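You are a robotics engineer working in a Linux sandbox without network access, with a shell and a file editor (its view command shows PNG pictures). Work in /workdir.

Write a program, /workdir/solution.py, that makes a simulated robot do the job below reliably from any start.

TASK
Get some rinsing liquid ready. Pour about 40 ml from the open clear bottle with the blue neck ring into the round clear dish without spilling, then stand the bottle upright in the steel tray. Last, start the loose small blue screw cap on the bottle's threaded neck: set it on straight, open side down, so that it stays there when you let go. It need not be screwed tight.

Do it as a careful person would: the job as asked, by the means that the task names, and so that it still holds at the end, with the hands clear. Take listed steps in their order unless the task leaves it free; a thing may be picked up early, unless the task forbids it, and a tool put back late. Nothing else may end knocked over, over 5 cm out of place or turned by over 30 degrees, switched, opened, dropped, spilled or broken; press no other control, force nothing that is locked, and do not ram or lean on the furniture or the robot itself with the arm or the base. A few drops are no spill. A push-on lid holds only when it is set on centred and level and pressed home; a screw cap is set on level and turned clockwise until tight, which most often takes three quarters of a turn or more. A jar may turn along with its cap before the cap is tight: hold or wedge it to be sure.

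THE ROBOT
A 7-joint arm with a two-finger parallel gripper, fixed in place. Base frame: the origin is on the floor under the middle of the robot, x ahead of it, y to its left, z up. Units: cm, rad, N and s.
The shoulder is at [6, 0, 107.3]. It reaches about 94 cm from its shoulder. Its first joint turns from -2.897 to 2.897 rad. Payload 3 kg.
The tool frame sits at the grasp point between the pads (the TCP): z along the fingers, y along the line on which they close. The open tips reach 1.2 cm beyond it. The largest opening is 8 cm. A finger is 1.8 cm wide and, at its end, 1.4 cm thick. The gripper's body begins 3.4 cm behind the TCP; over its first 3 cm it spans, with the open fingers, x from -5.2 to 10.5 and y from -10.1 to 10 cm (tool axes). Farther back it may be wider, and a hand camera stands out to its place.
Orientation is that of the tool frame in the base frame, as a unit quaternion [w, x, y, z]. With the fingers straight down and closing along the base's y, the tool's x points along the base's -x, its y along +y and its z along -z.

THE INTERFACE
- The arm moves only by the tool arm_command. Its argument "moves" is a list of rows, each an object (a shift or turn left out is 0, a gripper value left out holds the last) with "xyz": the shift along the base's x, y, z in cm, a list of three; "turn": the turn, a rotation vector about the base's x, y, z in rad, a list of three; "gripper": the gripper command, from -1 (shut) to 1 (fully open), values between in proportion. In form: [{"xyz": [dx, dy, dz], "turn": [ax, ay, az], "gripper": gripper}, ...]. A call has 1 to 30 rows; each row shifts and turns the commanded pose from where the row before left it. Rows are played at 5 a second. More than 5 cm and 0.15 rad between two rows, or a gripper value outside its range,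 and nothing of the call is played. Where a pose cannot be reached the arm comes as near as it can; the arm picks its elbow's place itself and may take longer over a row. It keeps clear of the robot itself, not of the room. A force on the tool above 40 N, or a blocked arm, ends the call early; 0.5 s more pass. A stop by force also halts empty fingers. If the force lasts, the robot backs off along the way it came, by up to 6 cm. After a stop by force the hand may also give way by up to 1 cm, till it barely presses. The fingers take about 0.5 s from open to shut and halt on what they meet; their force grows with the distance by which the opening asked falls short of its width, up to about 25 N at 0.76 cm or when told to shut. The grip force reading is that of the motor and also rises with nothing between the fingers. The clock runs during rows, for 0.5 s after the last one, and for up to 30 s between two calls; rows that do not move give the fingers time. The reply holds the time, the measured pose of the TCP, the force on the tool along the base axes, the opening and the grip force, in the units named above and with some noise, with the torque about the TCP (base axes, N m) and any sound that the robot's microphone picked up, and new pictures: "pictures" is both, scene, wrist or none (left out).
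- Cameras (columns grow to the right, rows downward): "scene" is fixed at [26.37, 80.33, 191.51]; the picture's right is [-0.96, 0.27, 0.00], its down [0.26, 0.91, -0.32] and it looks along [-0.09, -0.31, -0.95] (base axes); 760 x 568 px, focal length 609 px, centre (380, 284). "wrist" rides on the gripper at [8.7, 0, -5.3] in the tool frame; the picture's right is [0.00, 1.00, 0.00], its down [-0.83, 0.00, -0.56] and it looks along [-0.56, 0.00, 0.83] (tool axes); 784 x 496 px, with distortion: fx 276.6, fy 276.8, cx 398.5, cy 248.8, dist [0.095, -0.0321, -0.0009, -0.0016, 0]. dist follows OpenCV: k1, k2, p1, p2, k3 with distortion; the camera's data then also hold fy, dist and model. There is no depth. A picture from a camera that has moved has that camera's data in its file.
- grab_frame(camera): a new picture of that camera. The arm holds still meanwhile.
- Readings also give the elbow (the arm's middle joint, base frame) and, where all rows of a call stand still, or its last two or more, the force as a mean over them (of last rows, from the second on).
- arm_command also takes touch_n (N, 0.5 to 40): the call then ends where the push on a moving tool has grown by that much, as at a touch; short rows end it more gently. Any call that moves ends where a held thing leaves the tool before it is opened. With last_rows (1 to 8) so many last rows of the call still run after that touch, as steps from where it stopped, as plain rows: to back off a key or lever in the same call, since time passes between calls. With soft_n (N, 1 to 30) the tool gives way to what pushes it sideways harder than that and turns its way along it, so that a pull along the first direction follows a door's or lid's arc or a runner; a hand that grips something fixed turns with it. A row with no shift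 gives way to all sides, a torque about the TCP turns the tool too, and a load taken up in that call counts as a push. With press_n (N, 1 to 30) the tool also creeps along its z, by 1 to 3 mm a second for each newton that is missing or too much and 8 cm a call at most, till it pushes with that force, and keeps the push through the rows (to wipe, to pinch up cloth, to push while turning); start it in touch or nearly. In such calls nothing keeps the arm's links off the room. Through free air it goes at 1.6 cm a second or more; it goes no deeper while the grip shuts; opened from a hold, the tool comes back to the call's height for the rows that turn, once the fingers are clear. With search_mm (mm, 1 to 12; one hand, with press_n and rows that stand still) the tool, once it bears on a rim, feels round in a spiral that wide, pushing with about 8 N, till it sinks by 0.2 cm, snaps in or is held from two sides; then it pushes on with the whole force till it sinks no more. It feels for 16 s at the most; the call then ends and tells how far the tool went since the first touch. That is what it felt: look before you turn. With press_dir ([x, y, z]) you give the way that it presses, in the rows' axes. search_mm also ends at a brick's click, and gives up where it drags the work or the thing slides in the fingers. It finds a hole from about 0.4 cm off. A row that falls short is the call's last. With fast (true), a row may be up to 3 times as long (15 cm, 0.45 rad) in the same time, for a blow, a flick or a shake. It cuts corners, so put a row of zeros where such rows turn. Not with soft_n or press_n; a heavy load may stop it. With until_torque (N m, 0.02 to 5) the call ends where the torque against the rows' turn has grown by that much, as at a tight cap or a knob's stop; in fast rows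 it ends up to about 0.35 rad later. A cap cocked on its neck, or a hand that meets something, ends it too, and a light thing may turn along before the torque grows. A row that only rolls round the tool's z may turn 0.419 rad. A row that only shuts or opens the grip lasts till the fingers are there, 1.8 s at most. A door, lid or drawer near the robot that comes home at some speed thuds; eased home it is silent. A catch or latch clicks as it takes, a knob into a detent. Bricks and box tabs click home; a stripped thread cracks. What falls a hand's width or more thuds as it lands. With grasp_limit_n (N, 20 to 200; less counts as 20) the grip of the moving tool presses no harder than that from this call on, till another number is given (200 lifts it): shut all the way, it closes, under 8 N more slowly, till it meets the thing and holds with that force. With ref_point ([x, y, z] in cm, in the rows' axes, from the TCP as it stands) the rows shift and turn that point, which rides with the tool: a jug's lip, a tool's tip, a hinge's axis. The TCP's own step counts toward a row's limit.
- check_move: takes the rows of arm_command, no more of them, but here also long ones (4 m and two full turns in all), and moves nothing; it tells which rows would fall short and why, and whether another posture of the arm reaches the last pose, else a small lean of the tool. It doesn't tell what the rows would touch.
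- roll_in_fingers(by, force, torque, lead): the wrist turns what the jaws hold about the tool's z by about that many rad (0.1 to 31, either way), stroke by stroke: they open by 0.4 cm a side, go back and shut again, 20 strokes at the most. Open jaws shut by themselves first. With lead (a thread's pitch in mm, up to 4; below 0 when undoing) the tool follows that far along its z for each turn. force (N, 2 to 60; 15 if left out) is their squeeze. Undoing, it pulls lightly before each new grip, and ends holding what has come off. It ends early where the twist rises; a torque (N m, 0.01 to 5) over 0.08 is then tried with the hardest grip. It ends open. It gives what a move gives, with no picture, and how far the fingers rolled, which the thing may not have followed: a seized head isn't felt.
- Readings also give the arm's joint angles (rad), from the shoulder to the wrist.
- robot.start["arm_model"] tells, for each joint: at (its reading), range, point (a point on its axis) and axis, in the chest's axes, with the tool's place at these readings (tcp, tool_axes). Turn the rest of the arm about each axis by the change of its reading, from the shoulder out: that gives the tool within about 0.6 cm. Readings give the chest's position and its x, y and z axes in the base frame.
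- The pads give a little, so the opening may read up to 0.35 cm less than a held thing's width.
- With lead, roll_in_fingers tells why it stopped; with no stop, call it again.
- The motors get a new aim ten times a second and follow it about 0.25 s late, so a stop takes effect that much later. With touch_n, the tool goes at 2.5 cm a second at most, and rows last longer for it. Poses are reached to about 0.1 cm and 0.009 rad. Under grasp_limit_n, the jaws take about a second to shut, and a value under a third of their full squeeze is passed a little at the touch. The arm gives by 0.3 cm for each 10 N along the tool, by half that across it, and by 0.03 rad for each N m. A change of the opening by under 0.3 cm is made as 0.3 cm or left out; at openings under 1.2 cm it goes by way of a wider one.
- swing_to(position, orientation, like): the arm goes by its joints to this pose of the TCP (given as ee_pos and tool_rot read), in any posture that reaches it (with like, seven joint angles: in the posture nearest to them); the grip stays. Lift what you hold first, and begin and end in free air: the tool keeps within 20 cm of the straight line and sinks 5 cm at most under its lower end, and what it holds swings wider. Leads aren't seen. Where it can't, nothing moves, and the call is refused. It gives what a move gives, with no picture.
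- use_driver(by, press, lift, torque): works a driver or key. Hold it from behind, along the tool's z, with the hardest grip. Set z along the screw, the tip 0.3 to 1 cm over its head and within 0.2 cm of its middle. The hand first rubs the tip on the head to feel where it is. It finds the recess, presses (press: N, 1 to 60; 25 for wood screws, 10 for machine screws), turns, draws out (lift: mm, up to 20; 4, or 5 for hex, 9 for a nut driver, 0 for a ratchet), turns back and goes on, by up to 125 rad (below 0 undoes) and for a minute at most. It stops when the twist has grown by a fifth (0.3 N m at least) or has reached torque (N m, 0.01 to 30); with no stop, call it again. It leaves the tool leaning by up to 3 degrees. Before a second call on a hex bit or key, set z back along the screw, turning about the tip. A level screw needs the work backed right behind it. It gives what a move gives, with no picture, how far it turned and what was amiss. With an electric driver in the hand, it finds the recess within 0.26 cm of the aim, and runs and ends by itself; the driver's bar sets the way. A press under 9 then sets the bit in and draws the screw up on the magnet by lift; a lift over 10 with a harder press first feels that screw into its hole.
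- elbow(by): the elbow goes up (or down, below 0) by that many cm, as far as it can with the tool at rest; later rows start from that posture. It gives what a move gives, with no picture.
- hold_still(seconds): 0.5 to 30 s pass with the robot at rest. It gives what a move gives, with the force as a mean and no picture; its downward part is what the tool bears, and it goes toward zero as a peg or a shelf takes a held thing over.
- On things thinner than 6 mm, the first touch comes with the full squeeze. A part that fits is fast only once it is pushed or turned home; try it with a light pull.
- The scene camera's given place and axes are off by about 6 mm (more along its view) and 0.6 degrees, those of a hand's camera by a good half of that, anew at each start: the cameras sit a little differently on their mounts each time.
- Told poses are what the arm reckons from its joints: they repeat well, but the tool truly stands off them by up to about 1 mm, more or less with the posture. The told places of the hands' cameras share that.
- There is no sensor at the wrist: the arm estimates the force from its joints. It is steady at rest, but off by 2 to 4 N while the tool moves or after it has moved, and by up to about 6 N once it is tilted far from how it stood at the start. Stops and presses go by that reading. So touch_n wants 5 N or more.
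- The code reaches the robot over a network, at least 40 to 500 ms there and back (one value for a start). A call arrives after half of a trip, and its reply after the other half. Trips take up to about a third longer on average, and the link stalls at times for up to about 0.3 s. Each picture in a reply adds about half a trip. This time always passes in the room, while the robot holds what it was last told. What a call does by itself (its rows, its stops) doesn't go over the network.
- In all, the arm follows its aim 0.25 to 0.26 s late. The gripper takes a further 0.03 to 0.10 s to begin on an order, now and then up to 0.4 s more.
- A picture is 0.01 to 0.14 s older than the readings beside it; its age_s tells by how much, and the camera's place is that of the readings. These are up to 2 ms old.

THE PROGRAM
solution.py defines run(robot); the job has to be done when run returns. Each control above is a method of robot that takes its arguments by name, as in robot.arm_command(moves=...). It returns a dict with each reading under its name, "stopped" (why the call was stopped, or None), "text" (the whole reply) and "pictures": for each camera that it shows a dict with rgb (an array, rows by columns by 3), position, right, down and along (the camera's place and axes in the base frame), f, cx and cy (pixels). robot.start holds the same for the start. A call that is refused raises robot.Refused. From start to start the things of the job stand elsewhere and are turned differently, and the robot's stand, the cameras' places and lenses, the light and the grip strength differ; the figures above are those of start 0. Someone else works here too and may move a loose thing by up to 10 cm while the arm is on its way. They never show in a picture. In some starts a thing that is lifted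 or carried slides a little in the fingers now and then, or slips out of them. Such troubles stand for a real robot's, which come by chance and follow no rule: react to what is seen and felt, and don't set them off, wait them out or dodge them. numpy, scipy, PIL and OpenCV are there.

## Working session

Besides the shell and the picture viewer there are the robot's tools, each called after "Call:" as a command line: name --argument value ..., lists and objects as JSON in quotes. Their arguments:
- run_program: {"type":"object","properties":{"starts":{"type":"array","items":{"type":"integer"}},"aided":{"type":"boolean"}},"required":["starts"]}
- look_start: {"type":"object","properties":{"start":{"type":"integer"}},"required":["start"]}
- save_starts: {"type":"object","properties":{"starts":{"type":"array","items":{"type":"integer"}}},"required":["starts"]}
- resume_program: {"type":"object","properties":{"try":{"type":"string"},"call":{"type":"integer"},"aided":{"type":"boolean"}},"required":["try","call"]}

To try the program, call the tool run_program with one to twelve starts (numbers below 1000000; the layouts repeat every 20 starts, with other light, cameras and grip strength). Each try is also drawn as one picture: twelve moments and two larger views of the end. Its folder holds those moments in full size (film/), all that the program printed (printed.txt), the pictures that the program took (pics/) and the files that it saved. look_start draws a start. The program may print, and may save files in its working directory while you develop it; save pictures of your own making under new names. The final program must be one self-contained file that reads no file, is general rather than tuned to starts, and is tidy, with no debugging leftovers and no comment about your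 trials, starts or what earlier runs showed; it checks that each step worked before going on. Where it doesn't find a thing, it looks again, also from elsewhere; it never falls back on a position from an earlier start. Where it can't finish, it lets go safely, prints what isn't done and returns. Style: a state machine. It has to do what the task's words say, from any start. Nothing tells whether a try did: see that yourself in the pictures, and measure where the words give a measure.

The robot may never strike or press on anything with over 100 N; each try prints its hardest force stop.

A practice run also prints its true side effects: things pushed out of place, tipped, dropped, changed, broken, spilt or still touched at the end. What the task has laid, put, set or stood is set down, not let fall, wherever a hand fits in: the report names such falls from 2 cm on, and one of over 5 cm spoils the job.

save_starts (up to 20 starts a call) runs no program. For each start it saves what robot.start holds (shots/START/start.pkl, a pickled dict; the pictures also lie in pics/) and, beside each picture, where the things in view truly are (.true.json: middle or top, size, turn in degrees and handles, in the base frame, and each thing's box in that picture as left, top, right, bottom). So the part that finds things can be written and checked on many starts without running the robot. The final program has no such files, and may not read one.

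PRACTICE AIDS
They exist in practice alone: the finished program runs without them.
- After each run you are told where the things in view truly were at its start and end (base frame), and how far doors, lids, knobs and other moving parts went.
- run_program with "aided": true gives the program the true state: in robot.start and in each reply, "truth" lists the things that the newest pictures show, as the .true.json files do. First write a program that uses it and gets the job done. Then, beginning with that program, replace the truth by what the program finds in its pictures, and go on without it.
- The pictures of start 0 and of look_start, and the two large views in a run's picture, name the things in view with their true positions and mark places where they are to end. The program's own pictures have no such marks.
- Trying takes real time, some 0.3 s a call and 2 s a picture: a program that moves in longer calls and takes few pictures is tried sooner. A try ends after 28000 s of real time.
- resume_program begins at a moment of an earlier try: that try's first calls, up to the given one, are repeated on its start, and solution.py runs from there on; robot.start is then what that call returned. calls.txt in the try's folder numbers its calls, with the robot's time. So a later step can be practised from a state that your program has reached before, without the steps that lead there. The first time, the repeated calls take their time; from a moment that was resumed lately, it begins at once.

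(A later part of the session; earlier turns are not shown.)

```bash
cd /workdir/dev; cat p5_job.py | head -420
```

```text
# ---------------------------------------------------------------- the job

POUR, STAND, CLOSE = "pour 40 ml into the dish", "stand the bottle in the tray", "start the cap on the neck"

WANTED_ML, SHORT_BY_ML = 40.0, 2.5
ML_PER_CM = np.pi * LIQUID_RADIUS ** 2
# Tilted by POUR_TILT, the bottle drains toward POUR_LEVEL; each further rad lowers that by LEVEL_PER_RAD.
# After DRAIN_SECONDS it still lags behind that level by a share of the dose.
POUR_TILT, POUR_LEVEL, LEVEL_PER_RAD = np.radians(85.0), 5.53, 24.0
DRAIN_SECONDS, DRAIN_LAG = 6.0, 0.14
PEEK_TILT = np.radians(60.0)

GRIP_HEIGHT, CARRY_HEIGHT, SWING_HEIGHT = 8.0, 2.8, 30.0
CAP_GRIP_HEIGHT, CAP_CARRY_HEIGHT = 1.5, 24.0
OPEN, BOTTLE_SQUEEZE, CAP_OPENING = 8.0, 4.5, 4.8
REACH, MOVED_BY = 92.0, 12.0

BOTTLE_PROFILE = np.array([[2.75, 0, 0], [2.75, 0, 5.0], [2.75, 0, 7.5], [2.75, 0, 9.8],
                           [2.1, 0, 11.4], [1.5, 0, RING_HEIGHT], [1.2, 0, BOTTLE_HEIGHT]])
# For each thing in the fingers: the outline to watch, its radius at the pads, how far to look for it
# and the least shift that counts as a slide.
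HOLDS = {"bottle": (RING, BOTTLE_RADIUS, 0.7, 0.035), "cap": (CAP, CAP_RADIUS, 0.4, 0.06)}
CAP_TRIES = 0.15 * np.array([[0, 0], [1, 0], [-1, 0], [0, 1], [0, -1], [2, 0], [-2, 0],
                             [1, 1], [-1, -1], [1, -1], [-1, 1]])


def holding(held, foot, azimuth, tilt=0.0):
    """The tool pose that puts a thing's foot at foot, tipped toward azimuth; held is its pose in the tool."""
    axes = turn(UP * azimuth) @ turn([0.0, tilt, 0.0]) @ held.axes.T
    return Pose(foot - axes @ held.position, axes)


def plain_hold(height, pitch):
    """The pose in the tool of a thing gripped squarely at height, the fingers pitched down."""
    axes = facing(0.0, pitch).T
    return Pose(axes @ (-height * UP), axes)


SIDE_HOLD = plain_hold(GRIP_HEIGHT, 0.0)


def entry(foot, azimuth):
    """The hand's way in to a standing bottle, from behind and above."""
    grip = holding(SIDE_HOLD, foot, azimuth)
    return [shifted(grip, up * UP - back * heading(azimuth))
            for back, up in ((9.0, 5.0), (4.5, 1.0), (0.0, 0.0))]


def overlook(foot, azimuth, height=SWING_HEIGHT, back=7.0):
    """A tool pose from which the wrist camera looks down at a standing bottle."""
    return Pose(foot + height * UP - back * heading(azimuth), facing(azimuth, 0.95))


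def pouring(held, dish, azimuth, tilt):
    """The tool pose on the way from upright beside the dish to the lip over it, just clear of the rim."""
    profile = BOTTLE_PROFILE @ (turn(UP * azimuth) @ turn([0.0, tilt, 0.0])).T
    share = ramp(tilt, 0.0, PEEK_TILT)
    foot = dish - (10.0 - 9.0 * share) * heading(azimuth) - profile[-1]
    foot[2] = dish[2] + CARRY_HEIGHT + share * (DISH_HEIGHT + 1.2 - CARRY_HEIGHT) - profile[:, 2].min()
    return holding(held, foot, azimuth, tilt)


def tilt_for(before, after):
    """The tilt at which one dose takes the level from before to after."""
    return POUR_TILT + (POUR_LEVEL - after + DRAIN_LAG * (before - after)) / LEVEL_PER_RAD


class Job:
    """The state machine: each state does one step, checks it and names the next state."""

    VISITS = 16

    def __init__(self, robot):
        self.robot = robot
        self.arm = Arm(robot)
        self.model = Kinematics(robot.start)
        self.camera = within(self.arm.pose, camera_pose(robot.start["pictures"]["wrist"]))
        self.mount = Mount()
        self.bench = np.r_[self.model.shoulder[:2], BENCH_Z]
        self.things = {}
        self.views = []
        self.side, self.azimuth, self.pitch = -1.0, 0.0, np.pi / 2
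        self.carrying = None
        self.held = None
        self.held_as_seen = None
        self.slid = False
        self.taken_from = None
        self.full_level = self.level = None
        self.tilt_bias = 0.0
        self.done = {POUR: False, STAND: False, CLOSE: False}

    def run(self):
        state, visits = self.survey, Counter()
        while state is not None:
            visits[state] += 1
            if visits[state] > self.VISITS:
                state = self.give_up
            print("%.0f s: %s" % (self.arm.reply["time_s"], state.__name__))
            self.robot.tag = state.__name__  #DEV
            self.robot.job = self  #DEV
            try:
                state = state()
            except (Trouble, self.robot.Refused) as trouble:
                print("  trouble:", trouble)
                self.things.pop(getattr(trouble, "lost", None), None)
                state = None if state == self.give_up else self.recover
        for step, done in self.done.items():
            print(("done: " if done else "NOT done: ") + step)

    # ------------------------------------------------------------ looking

    def wrist_view(self):
        """A picture whose camera is placed by the tool's pose, so that eye and hand agree."""
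        return View(self.arm.picture("wrist"), self.mount.correction, carried(self.arm.pose, self.camera))

    def refine(self, view, *names):
        """Updates the things that a wrist picture shows well; returns their names."""
        seen = []
        for name in names:
            known = self.things[name].foot
            sighting = find(name, view, np.r_[known[:2], self.bench[2]], MOVED_BY)
            if sighting and sighting.score > 0.55 and np.linalg.norm(sighting.foot - view.position) < 60:
                self.things[name] = sighting
                seen.append(name)
                dev_compare(self, name, sighting)  #DEV
        return seen

    def look_for_missing(self, view, centre, reach):
        for name in FINDERS:
            sighting = None if name in self.things else find(name, view, centre, reach)
            if sighting:
                self.things[name] = sighting
                dev_compare(self, name, sighting)  #DEV
        return len(self.things) == len(FINDERS)

    def sight_ring(self, view):
        """Measures where the standing bottle is; False if it has gone from where it stood."""
        known = self.things["bottle"].foot
        foot = fit_body(view, RING, known, np.eye(3))
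        if foot is None or flat_distance(foot, known) > 1.5:
            sighting = find("bottle", view, known, MOVED_BY)
            if sighting is None:
                raise Trouble("the bottle is not in view", lost="bottle")
            foot = fit_body(view, RING, sighting.foot, np.eye(3))
            if foot is None or flat_distance(foot, known) > 1.5:
                self.things["bottle"] = sighting
                self.mount.new_place()
                return False
        foot = self.mount.add(view, foot + RING_HEIGHT * UP) - RING_HEIGHT * UP
        view.remount(self.mount.correction)
        self.things["bottle"] = Sighting(foot, None, 1.0)
        dev_compare(self, "bottle", self.things["bottle"])  #DEV
        return True

    def held_pose(self):
        return carried(self.arm.pose, self.held)

    def grips(self, radius):
        return abs(self.arm.opening + 0.05 - 2 * radius) < 0.4

    def follow(self, view):
        """Keeps up with the thing in the fingers; True if it has slid since the last look."""
        shape, radius, search, least = HOLDS[self.carrying]
        thing = self.held_pose()
        fits = (fit_body(view, shape, thing.position - step * 1.5 * search * thing.axes[:, 2], thing.axes, search)
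                for step in range(3))
        foot = next((fit for fit in fits if fit is not None), None)
        if foot is None or not self.grips(radius):
            raise Trouble("the %s is not in the fingers as it was" % self.carrying)
        seen = (foot + thing.axes @ shape.mean(0) - view.position) @ view.axes
        if self.held_as_seen is None:
            self.held_as_seen = seen
        shift = seen - self.held_as_seen
        across = np.linalg.norm(np.cross(shift, unit(seen)))
        print("    %s in hand" % self.carrying, (foot - self.arm.pose.position) @ self.arm.pose.axes, "held", self.held.position, "across %.3f all %.3f" % (across, np.linalg.norm(shift)), self.arm.opening, self.arm.reply["gripper_force"], self.arm.reply["time_s"])  #DEV
        if across < least and np.linalg.norm(shift) < 3.5 * least:
            return False
        print("  the %s has slid by %.2f cm" % (self.carrying, np.linalg.norm(shift)))
        self.held = shifted(self.held, view.axes @ shift @ self.arm.pose.axes)
        self.held_as_seen, self.slid = seen, True
        return True

    def read_level(self, view, bottle):
        """The liquid's level, which is never above the last one read nor far below it."""
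        span = (3.0, 9.7) if self.level is None else (self.level - 2.4, self.level + 0.4)
        level, clearness = liquid_level(view, bottle.position, bottle.axes[:, 2], *span)
        print("    level %.2f clear %.2f" % (level, clearness))  #DEV
        return level, clearness

    # ------------------------------------------------------------ planning

    def poured(self):
        return (self.full_level - self.level) * ML_PER_CM

    def next_dose(self):
        """The ml to aim at: short of the rest while that is much, more so if a slide has made the tilt unsure."""
        missing = WANTED_ML - self.poured()
        return missing - (20.0 if self.slid else 11.0 if missing > 20.0 else 0.0)

    def outward(self, point):
        return bearing(point - self.model.shoulder)

    def room(self, poses, opening, *names):
        """The least gap between the hand at poses and the named things."""
        points = np.vstack([pose.position + hand_points(opening) @ pose.axes.T for pose in poses])
        return min(clearance(points, name, self.things[name]) for name in names)

    def ease(self, poses):
        """The arm's least margin along poses."""
        joints = self.model.posture_for(poses[0])
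        return -np.inf if joints is None else self.model.follow(poses, joints)[0]

    def best_azimuth(self, point, side, poses_for, *obstacles):
        """Of the ways to face point from one side, the one with most margin and room: (merit, azimuth)."""
        choices = []
        for aside in np.radians(np.arange(15, 101, 7)):
            azimuth = self.outward(point) + side * aside
            poses = poses_for(azimuth)
            merit = min(self.ease(poses), 0.5)
            if obstacles:
                merit = min(merit, (self.room(poses, OPEN, *obstacles) - 0.3) / 1.5)
            choices.append((merit - 0.05 * abs(aside - 0.95), azimuth))
        return max(choices)

    def plan_grip(self, side, foot):
        return self.best_azimuth(foot, side, lambda azimuth: entry(foot, azimuth), "dish", "tray")

    def plan_pour(self, side):
        dish, tilts = self.things["dish"].foot, np.radians([0, 20, 40, 60, 75, 90])
        return self.best_azimuth(dish, side, lambda azimuth: [pouring(SIDE_HOLD, dish, azimuth, t) for t in tilts])

    def plan_side(self):
        """From which side the hand comes at the bottle, for all that is still to do with it."""
        def merit(side):
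            plans = [self.plan_grip(side, self.things["bottle"].foot), self.plan_grip(side, self.place_in_tray())]
            if not self.done[POUR]:
                plans.append(self.plan_pour(side))
            print("    side", side, [round(float(p[0]), 2) for p in plans])  #DEV
            return min(plans)[0] - 0.1 * side
        return max((-1.0, 1.0), key=merit)

    def place_in_tray(self):
        """The tray's middle, or a little along it if that leaves the hand more room at the cap."""
        tray, cap = self.things["tray"], self.things["cap"]
        places = [tray.foot + along * heading(tray.yaw) + TRAY_FLOOR * UP for along in (0, -0.8, 0.8, -1.6, 1.6)]
        return max(places, key=lambda place: min(flat_distance(place, cap.foot), 11.0))

    def plan_cap(self):
        """The azimuth and pitch at which the hand takes the cap with most room."""
        cap, choices = self.things["cap"].foot, []
        for pitch in np.radians([90, 75, 100, 62]):
            held = plain_hold(CAP_GRIP_HEIGHT, pitch)
            for aside in np.radians(np.arange(-285, 16, 15)):
                azimuth = self.outward(cap) + aside
                poses = [holding(held, cap + up * UP, azimuth) for up in (0.0, 3.0, 7.0, 11.0, CAP_CARRY_HEIGHT)]
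                room = self.room(poses, CAP_OPENING, "bottle", "dish", "tray")
                if room > 0.2:
                    merit = min(self.ease([poses[0], poses[-1]]), room / 4, 0.5)
                    choices.append((merit - 0.02 * abs(aside + 1.3) - 0.5 * abs(pitch - np.pi / 2), azimuth, pitch))
            if choices and max(choices)[0] > 0.2:
                break
        if not choices or max(choices)[0] < -0.3:
            raise Trouble("there is no room to take the cap")
        print("    cap plan", np.array(max(choices)))  #DEV
        return max(choices)[1:]

    # ------------------------------------------------------------ moving

    def rise(self, height):
        lift = self.bench[2] + height - self.arm.aim.position[2]
        if lift > 0.1:
            self.arm.go(shifted(self.arm.aim, lift * UP))

    def swing(self, pose):
        joints = self.model.posture_for(pose)
        if joints is None:
            raise Trouble("a pose is out of reach")
        start = self.arm.joints
        parts = int(np.abs(joints - start).max() / 2.2) + 1
        for share in np.arange(1, parts) / parts:
            midway = start + share * (joints - start)
            self.arm.swing(self.model.forward(midway)[0], midway)
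        self.arm.swing(pose, joints)

    def take(self, name, foot):
        """Notes that the fingers have shut on a thing that stands at foot."""
        self.carrying, self.taken_from = name, foot
        self.held = within(self.arm.pose, Pose(foot, turn(UP * self.azimuth)))
        self.held_as_seen, self.slid = None, False

    def carry(self, place, azimuth):
        """Takes the upright bottle to above place, low over the bench, and watches it on the way."""
        start, first = self.held_pose().position, self.azimuth
        sweep = (azimuth - first + np.pi) % (2 * np.pi) - np.pi
        way = np.linspace([*start[:2], self.bench[2]], [*place[:2], self.bench[2]], 30)
        over_dish = clearance(way, "dish", self.things["dish"]) < BOTTLE_RADIUS + 1.0
        height = (DISH_HEIGHT + 0.8 if over_dish else CARRY_HEIGHT) * UP
        for share in np.linspace(0, 1, int(flat_distance(start, place) / 14) + 2):
            self.azimuth = first + share * sweep
            foot = way[0] + share * (way[-1] - way[0]) + height
            self.arm.go(holding(self.held, foot, self.azimuth), speed=9.0, spin=0.4)
            self.follow(self.wrist_view())
            if np.linalg.norm(self.held.position - SIDE_HOLD.position) > 2.0:
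                raise Trouble("the bottle has slid down in the fingers")

    def tip(self, start, end, spin):
        tilts = np.linspace(start, end, int(abs(end - start) / 0.15) + 2)[1:]
        self.arm.go(*(pouring(self.held, self.things["dish"].foot, self.azimuth, t) for t in tilts),
                    speed=12.0, spin=spin)

    def drain(self, tilt):
        """Holds the bottle at tilt for a set time, or till it slides; rights it and returns the tilt held."""
        self.tip(PEEK_TILT, tilt - 0.02, 0.35)
        self.tip(tilt - 0.02, 2 * tilt - 0.02 - self.bottle_tilt(), 0.35)
        end = self.arm.reply["time_s"] + DRAIN_SECONDS
        while not self.follow(self.wrist_view()) and self.arm.reply["time_s"] < end - 0.6:
            self.arm.wait(0.6)
        held_at = self.bottle_tilt()
        self.tip(tilt, 0.0, 0.5)
        return held_at

    def bottle_tilt(self):
        return float(np.arccos(min(self.held_pose().axes[2, 2], 1.0)))

    def lower(self, place):
        """Sinks the held thing till it bears on something; returns how far above place that is."""
        target = holding(self.held, place - 0.9 * UP, self.azimuth)
        for _ in range(6):
            before = self.arm.pose.position
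            if self.arm.play(self.arm.eased([target], 1.5, 0.3), touch_n=6.0):
                break
            if np.linalg.norm(self.arm.pose.position - before) < 0.2:
                break
        print("    lowered to", self.held_pose().position - place)  #DEV
        return self.held_pose().position[2] - place[2]

    def release_bottle(self):
        """Opens the fingers and backs out the way they came."""
        foot = self.held_pose().position
        self.arm.grip(OPEN)
        self.carrying = None
        self.things["bottle"] = Sighting(np.r_[foot[:2], min(foot[2], self.bench[2] + TRAY_FLOOR)], None, 1.0)
        self.mount.new_place()
        back = -heading(self.azimuth)
        self.arm.go(shifted(self.arm.aim, 4.5 * back + 1.0 * UP), speed=5.0)
        if self.arm.reply.get("time_s") and self.level: self.dev_level()  #DEV
        self.arm.go(shifted(self.arm.aim, 4.5 * back + 4.0 * UP), shifted(self.arm.aim, 4.5 * back + 11.0 * UP))

    def dev_level(self):  #DEV
        view = self.wrist_view()  #DEV
        foot = fit_body(view, RING, self.things["bottle"].foot, np.eye(3), 0.8)  #DEV
        if foot is not None: print("    STANDING poured %.1f" % ((self.full_level - self.read_level(view, Pose(foot, np.eye(3)))[0]) * ML_PER_CM))  #DEV
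  #DEV
    def free_hand(self):
        """Puts what the hand holds back where it was taken from, or lets it stand where it has slipped to."""
        if self.carrying == "bottle":
            if self.grips(BOTTLE_RADIUS):
                if self.bottle_tilt() > 0.1:
                    self.tip(self.bottle_tilt(), 0.0, 0.5)
                place = self.taken_from
                if np.linalg.norm(self.held.position - SIDE_HOLD.position) > 2.0 or self.taken_from is None:
                    place = np.r_[self.held_pose().position[:2], self.bench[2]]
                else:
                    self.taken_from = None
                    self.carry(place, self.plan_grip(self.side, place)[1])
                self.lower(place)
            self.release_bottle()
        elif self.carrying == "cap":
            if self.grips(CAP_RADIUS) and self.taken_from is not None:
                place, self.taken_from = self.taken_from, None
                self.azimuth = self.plan_cap()[0]
                self.rise(CAP_CARRY_HEIGHT)
                self.swing(holding(self.held, place + CAP_CARRY_HEIGHT * UP, self.azimuth))
                self.arm.go(holding(self.held, place + 1.0 * UP, self.azimuth))
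                self.lower(place)
            self.arm.grip(CAP_OPENING)
            self.carrying = None
        self.rise(CAP_CARRY_HEIGHT)

    # ------------------------------------------------------------ states

    def next_step(self):
        return self.view_cap if self.done[STAND] else self.view_bottle

    def survey(self):
        """Finds the things in the scene picture."""
        if self.model.behind_mast(self.arm.joints):
            return self.leave_mast
        if self.look_for_missing(View(self.arm.picture("scene")), self.bench, REACH):
            return self.next_step()
        return self.search

    def leave_mast(self):
        """Frees a forearm that lies behind the robot's mast: backs round it, then comes over the top."""
        start = self.arm.pose
        for angle in np.radians([100, 125, 150, 175, 200, 215]):
            if angle > bearing(start.position - MAST) % (2 * np.pi):
                point = MAST + 27.0 * heading(angle) + (BENCH_Z + 34.0) * UP
                self.arm.go(Pose(point, turn(UP * (self.outward(point) - self.outward(start.position))) @ start.axes))
        for joints in OVER_THE_TOP:
            self.arm.swing(self.model.forward(joints)[0], joints)
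        return self.survey

    def search(self):
        """Looks for missing things from several places, which also takes the arm out of the scene's way."""
        known = [self.outward(thing.foot) for thing in self.things.values()]
        middle = np.mean(known) if known else self.outward(self.arm.pose.position)
        self.rise(SWING_HEIGHT)
        for azimuth in middle + np.array([0.0, 0.45, 0.9, -0.45, -0.9]):
            self.swing(overlook(self.bench + 55.0 * heading(azimuth), azimuth - 0.3))
            if (self.look_for_missing(self.wrist_view(), self.bench + 60.0 * heading(azimuth), 30.0)
                    or self.look_for_missing(View(self.arm.picture("scene")), self.bench, REACH)):
                return self.next_step()
        print("  not found:", ", ".join(name for name in FINDERS if name not in self.things))
        return self.give_up

    def view_bottle(self):
        """Looks at the bottle from above, from two directions, which also calibrates the camera."""
        self.side = self.plan_side()
        foot = self.things["bottle"].foot
```

```bash
cd /workdir/dev; sed -n 420,650p p5_job.py; cat devtail.py
```

```text
        foot = self.things["bottle"].foot
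        azimuths = [a for a in self.outward(foot) + self.side * np.radians(np.arange(10, 111, 10))
                    if self.ease([overlook(foot, a), overlook(foot, a, 18.0, 2.0)]) > 0.25]
        if not azimuths:
            raise Trouble("the bottle is out of reach", lost="bottle")
        self.rise(SWING_HEIGHT)
        self.arm.grip(OPEN, grasp_limit_n=200)
        self.swing(overlook(foot, azimuths[-1]))
        self.views = [self.wrist_view()]
        if not self.refine(self.views[0], "bottle"):
            raise Trouble("the bottle is not in view", lost="bottle")
        self.mount.new_place()
        if flat_distance(self.things["bottle"].foot, foot) > 4.0 or not self.sight_ring(self.views[0]):
            return self.view_bottle
        for azimuth in (azimuths[-1], azimuths[0]):
            self.arm.go(overlook(self.things["bottle"].foot, azimuth, 18.0, 2.0))
            self.views.append(self.wrist_view())
            if not self.sight_ring(self.views[-1]):
                return self.view_bottle
        for view in self.views:
            self.refine(view.remount(self.mount.correction), "dish", "tray", "cap")
        return self.grasp_bottle

    def grasp_bottle(self):
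        """Comes at the bottle from the side, reads its level on the way and grips it."""
        merit, self.azimuth = self.plan_grip(self.side, self.things["bottle"].foot)
        if merit < 0:
            raise Trouble("there is no room to take the bottle")
        levels = []
        for stage in range(3):
            pose = entry(self.things["bottle"].foot, self.azimuth)[stage]
            if stage == 0:
                self.arm.go(shifted(pose, 7.0 * UP), pose)
            else:
                self.arm.go(pose, speed=9.0)
            view = self.wrist_view()
            if not self.sight_ring(view):
                self.arm.go(shifted(self.arm.aim, 12.0 * UP - 4.0 * heading(self.azimuth)))
                return self.view_bottle
            levels.append(self.read_level(view, Pose(self.things["bottle"].foot, np.eye(3)))[0])
            if stage == 0:
                self.views.append(view)
        foot = self.things["bottle"].foot
        if self.full_level is None:
            self.bench[2] = foot[2]
        for view in self.views:
            self.refine(view.remount(self.mount.correction), "dish", "tray", "cap")
        self.views = []
        self.arm.go(shifted(self.arm.aim, foot + GRIP_HEIGHT * UP - self.arm.pose.position))
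        self.arm.grip(BOTTLE_SQUEEZE)
        self.take("bottle", foot)
        view = self.wrist_view()
        self.follow(view)
        levels.append(self.read_level(view, self.held_pose())[0])
        self.level = float(np.median(levels[1:]))
        if self.full_level is None:
            self.full_level = self.level
        self.done[STAND] = False
        return self.judge_amount

    def judge_amount(self):
        """Works out from the level how much has been poured."""
        print("  %.1f ml poured so far" % self.poured())
        self.done[POUR] = self.done[POUR] or self.poured() > WANTED_ML - SHORT_BY_ML
        return self.stand_bottle if self.done[POUR] else self.pour

    def pour(self):
        """One dose: tips the bottle till it drains to a set level, rights it and reads the level."""
        merit, azimuth = self.plan_pour(self.side)
        if merit < 0:
            raise Trouble("the dish is out of reach", lost="dish")
        place = carried(pouring(self.held, self.things["dish"].foot, azimuth, 0.0), self.held).position
        if flat_distance(place, self.held_pose().position) > 1.0:
            self.carry(place, azimuth)
        if self.next_dose() < SHORT_BY_ML:
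            return self.regrip

        self.tip(0.0, PEEK_TILT, 0.5)
        view = self.wrist_view()
        self.follow(view)
        if self.next_dose() < SHORT_BY_ML:
            return self.regrip
        dish = fit_outline(view, np.minimum(view.grey, 0.6), DISH, self.things["dish"].foot, 0.02, search=1.0)
        dev_compare(self, "dish", dish)  #DEV
        if dish.score < 0.45:
            self.tip(PEEK_TILT, 0.0, 0.5)
            if not self.refine(view, "dish"):
                raise Trouble("the dish is not under the lip", lost="dish")
            return self.pour
        self.things["dish"] = dish

        tilt = self.drain(tilt_for(self.level, self.level - self.next_dose() / ML_PER_CM) + self.tilt_bias)
        self.arm.wait(1.0)
        view = self.wrist_view()
        self.follow(view)
        level, clearness = self.read_level(view, self.held_pose())
        if self.slid or clearness < 0.4:
            return self.regrip
        self.tilt_bias = tilt - tilt_for(self.level, level)
        print("    DOSE tilt %.2f from %.2f got %.2f bias %.2f" % (np.degrees(tilt), self.level, level, np.degrees(self.tilt_bias)))  #DEV
        self.level = level
        return self.judge_amount

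    def regrip(self):
        """Stands the bottle down, where it rights itself and its level can be read anew."""
        self.free_hand()
        return self.view_bottle

    def stand_bottle(self):
        place = self.place_in_tray()
        merit, azimuth = self.plan_grip(self.side, place)
        if merit < 0:
            raise Trouble("there is no room at the tray", lost="tray")
        self.carry(place, azimuth)
        if abs(self.lower(place)) > 0.6:
            raise Trouble("the bottle does not meet the tray's floor", lost="tray")
        self.release_bottle()
        return self.check_tray

    def check_tray(self):
        """Looks from above whether the bottle stands inside the tray."""
        self.arm.go(overlook(self.things["bottle"].foot, self.azimuth, 24.0))
        view = self.wrist_view()
        self.sight_ring(view)
        if "tray" not in self.refine(view, "tray", "cap"):
            raise Trouble("the tray is not in view", lost="tray")
        tray = self.things["tray"]
        offset = (self.things["bottle"].foot - tray.foot) @ turn(UP * tray.yaw)
        print("    in tray at", offset)  #DEV
        self.done[STAND] = bool((np.abs(offset[:2]) < TRAY_HALF - BOTTLE_RADIUS - 0.3).all())
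        return self.next_step()

    def view_cap(self):
        self.azimuth, self.pitch = self.plan_cap()
        before = self.things["cap"].foot
        self.rise(CAP_CARRY_HEIGHT)
        self.swing(holding(plain_hold(CAP_GRIP_HEIGHT, self.pitch), before + CAP_CARRY_HEIGHT * UP, self.azimuth))
        if not self.refine(self.wrist_view(), "cap"):
            raise Trouble("the cap is not in view", lost="cap")
        return self.view_cap if flat_distance(before, self.things["cap"].foot) > 1.0 else self.grasp_cap

    def grasp_cap(self):
        held, foot = plain_hold(CAP_GRIP_HEIGHT, self.pitch), self.things["cap"].foot
        for up, speed in ((8.0, 16.0), (2.5, 8.0), (0.0, 5.0)):
            self.arm.go(holding(held, foot + up * UP, self.azimuth), speed=speed, gripper=CAP_OPENING / 4 - 1)
            view = self.wrist_view()
            cap = fit_outline(view, view.dye, CAP, foot, 0.008)
            dev_compare(self, "cap", cap)  #DEV
            if cap.score < 0.5:
                return self.view_cap
            foot = cap.foot
        self.arm.grip(0.0, grasp_limit_n=20)
        self.take("cap", foot)
        self.held.position[1] = 0.0
        self.follow(self.wrist_view())
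        self.rise(CAP_CARRY_HEIGHT)
        return self.view_neck

    def view_neck(self):
        """Turns the hand about the neck, which shows the neck's axis free of camera errors."""
        def over(azimuth, gap):
            return holding(self.held, self.things["bottle"].foot + (BOTTLE_HEIGHT + gap) * UP, azimuth)

        turns = (0.0, 0.7, 1.4)
        starts = sorted(self.outward(self.things["bottle"].foot) + np.radians(np.arange(-270, -84, 15)),
                        key=lambda a: abs((a - self.azimuth + np.pi) % (2 * np.pi) - np.pi))
        start = next((a for a in starts if self.ease([over(a, 8.0)] + [over(a + t, 1.0) for t in turns]) > 0.2), None)
        if start is None:
            raise Trouble("the bottle's neck is out of reach")
        self.rise(CAP_CARRY_HEIGHT)
        self.swing(over(start, 8.0))
        self.mount.new_place()
        if not self.sight_ring(self.wrist_view()):
            return self.view_neck
        for self.azimuth in start + np.array(turns):
            self.arm.go(over(self.azimuth, 1.0))
            view = self.wrist_view()
            self.follow(view)
            if not self.sight_ring(view):
                return self.view_neck
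        return self.set_cap

    def set_cap(self):
        """Dips the cap onto the neck, a little aside if it bears on the rim, and gives it a short turn."""
        for aside in CAP_TRIES:
            top = self.things["bottle"].foot + BOTTLE_HEIGHT * UP + turn(UP * self.azimuth)[:, :2] @ aside
            above = holding(self.held, top + 0.35 * UP, self.azimuth)
            self.arm.go(above, speed=4.0)
            self.arm.go(shifted(self.arm.aim, above.position - self.arm.pose.position))
            self.arm.go(shifted(self.arm.aim, -0.9 * UP), speed=1.5)
            print("    try", aside, self.held_pose().position - top, self.arm.reply["ft_force"])  #DEV
            self.wrist_view()  #DEV
            if self.held_pose().position[2] < top[2] - 0.4:
                break
            self.arm.go(shifted(self.arm.aim, 1.0 * UP), speed=4.0)
        else:
            raise Trouble("the cap does not go onto the neck")
        self.arm.go(shifted(self.arm.aim, -0.7 * UP), speed=1.5)
        print("    pressed", self.held_pose().position - top, self.arm.reply["ft_force"])  #DEV
        self.azimuth -= 1.0
        self.arm.go(Pose(top + turn(-1.0 * UP) @ (self.arm.aim.position - top), turn(-1.0 * UP) @ self.arm.aim.axes), spin=0.5)
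        print("    turned", self.held_pose().position - top, self.arm.reply["ft_force"], self.arm.reply["wrist_torque"])  #DEV
        self.arm.go(shifted(self.arm.aim, (self.arm.pose.position[2] - self.arm.aim.position[2]) * UP))
        self.arm.grip(CAP_OPENING + 1.0)
        self.carrying = None
        self.arm.go(shifted(self.arm.aim, 3.0 * UP), speed=6.0)
        return self.check_cap

    def check_cap(self):
        view = self.wrist_view()
        seat = self.things["bottle"].foot + (BOTTLE_HEIGHT - 0.95) * UP
        foot = fit_body(view, CAP, seat, np.eye(3))
        print("    cap on neck", foot if foot is None else foot - seat, fit_outline(view, view.dye, CAP, seat, 0.008))  #DEV
        self.done[CLOSE] = foot is not None and np.linalg.norm(foot - seat) < 0.45
        self.rise(SWING_HEIGHT)
        return None

    def recover(self):
        self.free_hand()
        return self.next_step() if len(self.things) == len(FINDERS) else self.survey

    def give_up(self):
        self.free_hand()
        return None


def run(robot):
    Job(robot).run()

import pickle as _pickle
class _Logged:
    def __init__(s,robot):
        s._r=robot; s.start=robot.start; s.Refused=robot.Refused; s.log=[dict(robot.start,tag='start')]; s.tag=''; s.was={}
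    def __getattr__(s,name):
        f=getattr(s._r,name)
        def call(**kw):
            rep=f(**kw)
            s.log.append(dict(rep,tag=name+':'+s.tag,kw=kw))
            j=s.__dict__.get('job')
            if j is not None and name=='grab_frame':
                s.log[-1]['state']=dict(tag=s.tag,mount=j.mount.correction.copy(),held=None if j.held is None else tuple(j.held),tool=tuple(j.arm.pose),carrying=j.carrying,things={k:tuple(v) for k,v in j.things.items()},opening=j.arm.opening,level=j.level)
            for k,n in _NM.items():
                t=_truth(rep,n)
                if t is None or 'centre' not in t or (j is not None and j.carrying==k): 
                    if j is not None and j.carrying==k: s.was.pop(k,None)
                    continue
                c=np.array(t['centre'])
                if k in s.was and np.linalg.norm(c-s.was[k][0])>0.25: print('   ** MOVED',k,s.was[k],'->',c,'call',len(s.log)-1,'tilt',t.get('tilt'))
                s.was[k]=(c,len(s.log)-1)
            snd=[l for l in rep['text'].split('\n') if 'sound' in l or 'heard' in l]
            if snd: print('   ~~',snd)
            if 'out of reach' in rep['text'] and name!='check_move': print('   !!',[l for l in rep['text'].split('\n') if 'reach' in l])
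            if rep['stopped'] and 'as much as was asked' not in rep['stopped']: print('   !! call',len(s.log)-1,rep['stopped'])
            return rep
        return call
def _truth(rep,name):
    for t in rep.get('truth',[]):
        if t['name']==name: return t
_run=run
def run(robot):
    np.set_printoptions(precision=3,suppress=True,linewidth=170)
    r=_Logged(robot)
    import io,contextlib
    buf=io.StringIO()
    try:
        with contextlib.redirect_stdout(buf): _run(r)
    finally:
        _pickle.dump(r.log,open('log.pkl','wb')); open('full.txt','w').write(buf.getvalue())
        for l in buf.getvalue().split('\n'):
            if any(k in l for k in ('trouble','**','!!','~~','slid','DOSE','STANDING','try','NOT','cap on','not found','give_up')): print(l.strip()[:150])
_NM={'bottle':'alcohol bottle','cap':'lid','dish':'rinsing dish','tray':'steel parts tray'}
def dev_compare(job,name,s):
    t=_truth(job.arm.reply,_NM[name])
    e='' if t is None else (s.foot-np.r_[np.array(t.get('centre',t.get('top')))[:2],t['foot_top_z'][0] if 'foot_top_z' in t else 86])
    print('    see',name,s.foot,'score %.2f'%s.score,'err',e, job.mount.correction if name=='bottle' else '')
```

```bash
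cd /workdir/dev; cat p2_vision.py p3_measure.py
```

```text
# ---------------------------------------------------------------- pictures

def camera_pose(picture):
    u, _, vt = np.linalg.svd(np.c_[picture["right"], picture["down"], picture["along"]])
    return Pose(np.array(picture["position"], float), u @ vt)


class View:
    """One picture with its camera model and its colours relative to the bench mat."""

    def __init__(self, picture, mount=None, pose=None):
        self.told_position, self.told_axes = pose or camera_pose(picture)
        self.focal = np.array([picture["f"], picture.get("fy", picture["f"])], float)
        self.centre = np.array([picture["cx"], picture["cy"]], float)
        self.dist = np.array(picture.get("dist", np.zeros(5)), float)
        self.remount(np.zeros(6) if mount is None else mount)

        rgb = cv2.GaussianBlur(np.asarray(picture["rgb"], np.float32), (0, 0), 0.7)
        log = np.log(rgb + 15)
        blue = (log[..., 2] - log[..., 0] > 0.45) & (log[..., 1] - log[..., 0] > 0.2)
        mat = np.median(rgb[blue] if blue.any() else rgb.reshape(-1, 3), axis=0)
        log = log - np.log(mat + 15)
        self.light = log.mean(axis=2)
        self.grey = log[..., 0] - log[..., 2]
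        self.violet = 0.33 * self.grey - (log[..., 1] - log[..., 2])
        # Linear in the colours and blind to both mat and grey, so blur does not shift its edges.
        self.dye = rgb @ unit(np.cross(np.ones(3), mat) + 1e-6).astype(np.float32) / mat[2]

    def remount(self, mount):
        """Corrects the told camera place by a shift and a turn along its own axes."""
        self.position = self.told_position + self.told_axes @ mount[:3]
        self.axes = self.told_axes @ turn(mount[3:])
        return self

    def project(self, points):
        q = (np.asarray(points) - self.position) @ self.axes
        depth = np.maximum(q[..., 2], 1e-3)
        x, y = q[..., 0] / depth, q[..., 1] / depth
        k1, k2, p1, p2, k3 = self.dist
        r2 = np.minimum(x * x + y * y, 3.0)
        k = 1 + r2 * (k1 + r2 * (k2 + r2 * k3))
        bounded_x, bounded_y = np.clip(x, -2, 2), np.clip(y, -2, 2)
        xy = bounded_x * bounded_y
        u = x * k + 2 * p1 * xy + p2 * (r2 + 2 * bounded_x ** 2)
        v = y * k + 2 * p2 * xy + p1 * (r2 + 2 * bounded_y ** 2)
        return np.stack([u, v], -1) * self.focal + self.centre

    def shows(self, pixels, border=2):
        rows, columns = self.grey.shape
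        return ((pixels >= border) & (pixels <= np.array([columns, rows]) - 1 - border)).all(-1)

    def pixels_per_cm(self, point):
        return self.focal[0] / max((point - self.position) @ self.axes[:, 2], 1.0)


def sample(image, pixels):
    return ndimage.map_coordinates(image, [pixels[..., 1], pixels[..., 0]], order=1, mode="nearest")


class Ground:
    """A square of the bench, onto whose level planes a picture is laid out."""

    STEP = 0.3

    def __init__(self, view, centre, reach):
        self.view = view
        steps = np.arange(-reach, reach + self.STEP, self.STEP)
        self.x, self.y = np.meshgrid(centre[0] + steps, centre[1] + steps)
        self.z = centre[2]
        self.within = np.hypot(self.x - centre[0], self.y - centre[1]) <= reach

    def lay(self, height, *images):
        points = np.stack([self.x, self.y, np.full_like(self.x, self.z + height)], -1)
        pixels = np.clip(self.view.project(points), -9, 9999).astype(np.float32)
        return [cv2.remap(image.astype(np.float32), pixels, None, cv2.INTER_LINEAR) for image in images]

    def mean(self, layer, reach, region):
        steps = np.arange(-int(reach / self.STEP) - 1, int(reach / self.STEP) + 2) * self.STEP
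        kernel = region(*np.meshgrid(steps, steps)).astype(np.float32)
        return cv2.filter2D(layer, -1, kernel / kernel.sum(), borderType=cv2.BORDER_CONSTANT)

    def ring_mean(self, layer, inner, outer):
        return self.mean(layer, outer, lambda x, y: (np.hypot(x, y) >= inner) & (np.hypot(x, y) <= outer))

    def peaks(self, score, least, count=4):
        score = np.where(self.within, score, 0.0)
        for _ in range(count):
            at = np.unravel_index(score.argmax(), score.shape)
            if score[at] < least:
                return
            yield np.array([self.x[at], self.y[at], self.z]), float(score[at]), at
            score[np.hypot(self.x - self.x[at], self.y - self.y[at]) < 4] = 0


def mat_likeness(view):
    return ramp(np.abs(view.grey), 0.3, 0.18) * ramp(np.abs(view.violet), 0.09, 0.05)


def circle(radius, height, count=72):
    return radius * heading(np.linspace(0, 2 * np.pi, count, endpoint=False)) + height * UP


def rounded_box(half, rounding, height):
    around = heading((np.arange(32) + 0.5) * np.pi / 16)
    return np.sign(around) * np.r_[half - rounding, 0] + rounding * around + height * UP


RING = np.vstack([circle(RING_RADIUS + RING_ROUNDING * np.cos(a), RING_HEIGHT + RING_ROUNDING * np.sin(a))
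                  for a in np.linspace(-np.pi / 2, np.pi / 2, 9)])
CAP = np.vstack([circle(CAP_RADIUS, 0), circle(CAP_RADIUS, CAP_HEIGHT)])
DISH = np.vstack([circle(DISH_FOOT_RADIUS, 0), circle(DISH_RADIUS, DISH_HEIGHT)])
TRAY = np.vstack([rounded_box(TRAY_HALF - 0.5, 1.0, 0), rounded_box(TRAY_HALF, 1.3, TRAY_HEIGHT)])

Edges = namedtuple("Edges", "points pixels normals share")
Sighting = namedtuple("Sighting", "foot yaw score")


def trace(view, image, shape, foot, axes, width, least, count=72):
    """Looks for a convex shape's outline, where image falls off outward, within width pixels."""
    corners = view.project(foot + shape @ axes.T)
    hull = cv2.convexHull(corners.astype(np.float32), returnPoints=False)[:, 0]
    hull = np.r_[hull, hull[0]]
    run = np.r_[0, np.cumsum(np.linalg.norm(np.diff(corners[hull], axis=0), axis=1))]
    along = np.linspace(0, run[-1], count, endpoint=False)
    points = np.stack([np.interp(along, run, shape[hull, k]) for k in range(3)], -1)
    pixels = view.project(foot + points @ axes.T)
    tangents = np.roll(pixels, -1, 0) - np.roll(pixels, 1, 0) + 1e-9
    normals = unit(np.c_[tangents[:, 1], -tangents[:, 0]])
    normals *= np.sign(((pixels - pixels.mean(0)) * normals).sum())
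    offsets = np.arange(-width - 2, width + 2.01, 0.125)
    profile = sample(image, pixels[:, None] + offsets[:, None] * normals[:, None])
    fall = -8 * ndimage.gaussian_filter1d(profile, 5, axis=1, order=1)[:, 16:-16]
    offsets = offsets[16:-16]
    best = (fall * (1 - 0.4 * (offsets / width) ** 2)).argmax(1)
    rows = np.arange(count)
    for _ in range(8):
        ahead, behind = np.minimum(best + 1, len(offsets) - 1), np.maximum(best - 1, 0)
        best = np.where(fall[rows, ahead] > fall[rows, best], ahead,
                        np.where(fall[rows, behind] > fall[rows, best], behind, best))
    found = pixels + offsets[best, None] * normals
    good = (fall[rows, best] > least) & (best > 0) & (best < len(offsets) - 1) & view.shows(found)
    return Edges(points[good], found[good], normals[good], good.mean())


def misfit(view, edges, foot, axes):
    return ((view.project(foot + edges.points @ axes.T) - edges.pixels) * edges.normals).sum(1)


def fit_outline(view, image, shape, foot, least, yaw=None, search=0.8):
    """Shifts an upright shape on the bench (and turns it, if it has a yaw) onto its outline."""
    def pose(x):
        return np.r_[x[:2], foot[2]], turn(UP * (0.0 if yaw is None else yaw + x[2] / 6))

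    x = np.r_[foot[:2], 0.0]
    scale = view.pixels_per_cm(foot + shape.mean(0))
    for width in (search, search / 2, search / 4):
        edges = trace(view, image, shape, *pose(x), max(2.5, width * scale), least)
        if edges.share < 0.25:
            return Sighting(foot, yaw, 0.0)
        x = least_squares(lambda x: np.r_[misfit(view, edges, *pose(x)), 0.01 * x[2]], x,
                          loss="soft_l1", f_scale=0.5).x
    close = np.abs(misfit(view, edges, *pose(x))) < max(1.2, 0.15 * scale)
    return Sighting(pose(x)[0], None if yaw is None else yaw + x[2] / 6, edges.share * close.mean())


def bottle_sightings(ground):
    view = ground.view
    violet, = ground.lay(RING_HEIGHT, np.clip(view.violet, -0.02, 0.12))
    beside = np.maximum(ground.ring_mean(violet, 0, 0.7), ground.ring_mean(violet, 1.9, 2.4))
    score = ramp(ground.ring_mean(violet, 1.1, 1.5) - beside, 0.0, 0.07)
    for height in (2.0, 5.0, 8.0):
        clear, = ground.lay(height, ramp(view.grey, 0.15, 0.3))
        score *= ground.ring_mean(clear, 0, 2.2)
    for foot, value, _ in ground.peaks(score, 0.15):
        fit = fit_outline(view, view.dye, RING, foot, 0.008, search=0.5)
        yield fit._replace(score=np.sqrt(value) * fit.score)


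def cap_sightings(ground):
    view = ground.view
    violet, mat = ground.lay(CAP_HEIGHT / 2, ramp(view.violet, 0.06, 0.12), mat_likeness(view))
    score = (ground.ring_mean(violet, 0, 1.2) * (1 - ground.ring_mean(violet, 2.4, 3.2)) ** 3
             * ramp(ground.ring_mean(mat, 2.2, 3.2), -0.2, 0.5))
    for foot, value, _ in ground.peaks(score, 0.4):
        fit = fit_outline(view, view.dye, CAP, foot, 0.008)
        yield fit._replace(score=value * fit.score)


def dish_sightings(ground):
    view = ground.view
    glassy = ramp(view.grey, 0.15, 0.28) * ramp(view.grey, 0.95, 0.75) * ramp(np.abs(view.violet), 0.1, 0.06)
    glassy, mat = ground.lay(DISH_HEIGHT / 2, glassy, mat_likeness(view))
    score = (ground.ring_mean(glassy, 0, 4.2) * (1 - ground.ring_mean(glassy, 5.4, 7.0))
             * ramp(ground.ring_mean(mat, 5.6, 7.0), 0.0, 0.5))
    for foot, value, _ in ground.peaks(score, 0.35):
        fit = fit_outline(view, np.minimum(view.grey, 0.6), DISH, foot, 0.025, search=1.5)
        yield fit._replace(score=np.sqrt(value) * fit.score)


def tray_sightings(ground):
    view = ground.view
    steel = (ramp(view.grey, 0.55, 0.7) * ramp(view.grey, 1.5, 1.3)
             * ramp(np.abs(view.violet + 0.06), 0.14, 0.09))
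    bright, steel, mat = ground.lay(TRAY_HEIGHT / 2, ramp(view.light, -0.6, -0.2), steel, mat_likeness(view))
    yaws = np.arange(12) * np.pi / 12
    scores = []
    for yaw in yaws:
        def beyond(x, y):
            return np.maximum(np.abs(x * np.cos(yaw) + y * np.sin(yaw)) - TRAY_HALF[0],
                              np.abs(y * np.cos(yaw) - x * np.sin(yaw)) - TRAY_HALF[1])
        scores.append(ground.mean(steel, 8, lambda x, y: beyond(x, y) < -0.3) ** 2
                      * ground.mean(mat, 10, lambda x, y: np.abs(beyond(x, y) - 1.1) < 0.6))
    score = np.max(scores, 0) * ramp(ground.ring_mean(bright, 0, 3.5), 0.1, 0.6)
    for foot, value, at in ground.peaks(score, 0.25):
        yaw = yaws[np.argmax([s[at] for s in scores])]
        fit = fit_outline(view, np.minimum(view.grey, 1.0), TRAY, foot, 0.06, yaw, search=1.5)
        yield fit._replace(score=np.sqrt(value) * fit.score)


FINDERS = {"bottle": bottle_sightings, "cap": cap_sightings, "dish": dish_sightings, "tray": tray_sightings}


def find(name, view, centre, reach):
    """The best sighting of a thing within reach of centre, or None."""
    best = max(FINDERS[name](Ground(view, centre, reach + 8)), key=lambda s: s.score, default=None)
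    return best if best is not None and best.score > 0.4 else None


# ---------------------------------------------------------------- close measurements

def fit_body(view, shape, foot, axes, search=0.4):
    """Places a blue shape of known attitude in space by its outline; None if it is not there."""
    start = np.array(foot, float)
    scale = view.pixels_per_cm(foot + axes @ shape.mean(0))
    for width in (search, search / 2, search / 4, 0.0):
        edges = trace(view, view.dye, shape, foot, axes, max(2.0, width * scale), 0.008, count=120)
        if shape is RING:  # its far side is dulled by the neck in front of it
            toward = unit(((view.position - foot) @ axes)[:2])
            near = edges.points[:, :2] @ toward > -0.5 * RING_RADIUS
            edges = Edges(*(part[near] for part in edges[:3]), near.sum() / 80)
        if edges.share < 0.4:
            return None
        foot = least_squares(lambda x: np.r_[misfit(view, edges, x, axes), 0.05 * (x - start)], foot,
                             loss="cauchy", f_scale=0.4 if width < search else 1.5).x
    close = np.abs(misfit(view, edges, foot, axes)) < 0.9
    return foot if edges.share * close.mean() > 0.5 else None


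class Mount:
    """Learns how the wrist camera sits by watching the neck ring from several poses."""

    PRIOR = np.array([0.3, 0.3, 0.45, 0.007, 0.007, 0.007])
    POSE_ERROR, EDGE_ERROR = 0.035, 0.25

    def __init__(self):
        self.correction = np.zeros(6)
        self.sights = []
        self.places = 0

    def new_place(self):
        self.places += 1

    def add(self, view, ring):
        """Takes in one measured ring centre; returns the best place for the ring so far."""
        self.sights.append((self.places, view.told_position, view.told_axes,
                            (ring - view.position) @ view.axes, view.focal[0]))
        places = sorted({sight[0] for sight in self.sights})
        size = 6 + 3 * len(places)
        rows, values = [np.eye(6, size) / self.PRIOR[:, None]], [np.zeros(6)]
        for place, position, axes, seen, focal in self.sights:
            distance, ray = np.linalg.norm(seen), unit(seen)
            across = self.EDGE_ERROR * distance / focal
            along = across * distance / RING_RADIUS
            weight = (np.outer(ray, ray) / np.hypot(along, self.POSE_ERROR)
                      + (np.eye(3) - np.outer(ray, ray)) / np.hypot(across, self.POSE_ERROR))
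            row = np.zeros((3, size))
            row[:, :3], row[:, 3:6] = np.eye(3), np.cross(np.eye(3), seen).T
            column = 6 + 3 * places.index(place)
            row[:, column:column + 3] = -axes.T
            rows.append(weight @ row)
            values.append(weight @ (-seen - position @ axes))
        solution = np.linalg.lstsq(np.vstack(rows), np.concatenate(values), rcond=None)[0]
        self.correction = solution[:6]
        return solution[-3:]


def liquid_level(view, foot, axis, low=2.0, high=9.6):
    """The height of the liquid on the bottle's axis, by its dark far edge, and how clear that is."""
    heights = np.arange(low, high, 0.02)
    away = bearing(foot + axis * RING_HEIGHT / 2 - view.position)
    angles = np.radians(np.linspace(-80, 80, 65))
    pixels = view.project(foot + heights[:, None, None] * axis + LIQUID_RADIUS * heading(away + angles))
    tangents = np.gradient(pixels, axis=1)
    outward = unit(np.stack([-tangents[..., 1], tangents[..., 0]], -1))
    rise = sample(view.light, pixels + 1.2 * outward) - sample(view.light, pixels - 1.2 * outward)
    evidence = np.tanh(rise / 0.04)
    rows, columns = np.indices(evidence.shape)
    slants = np.linspace(-1, 1, 21) * 0.5 / 0.02
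    scores = np.array([ndimage.map_coordinates(evidence, [rows + slant * np.sin(angles), columns], order=1).mean(1)
                       for slant in slants]).max(0)
    return float(heights[scores.argmax()]), float(scores.max())
```

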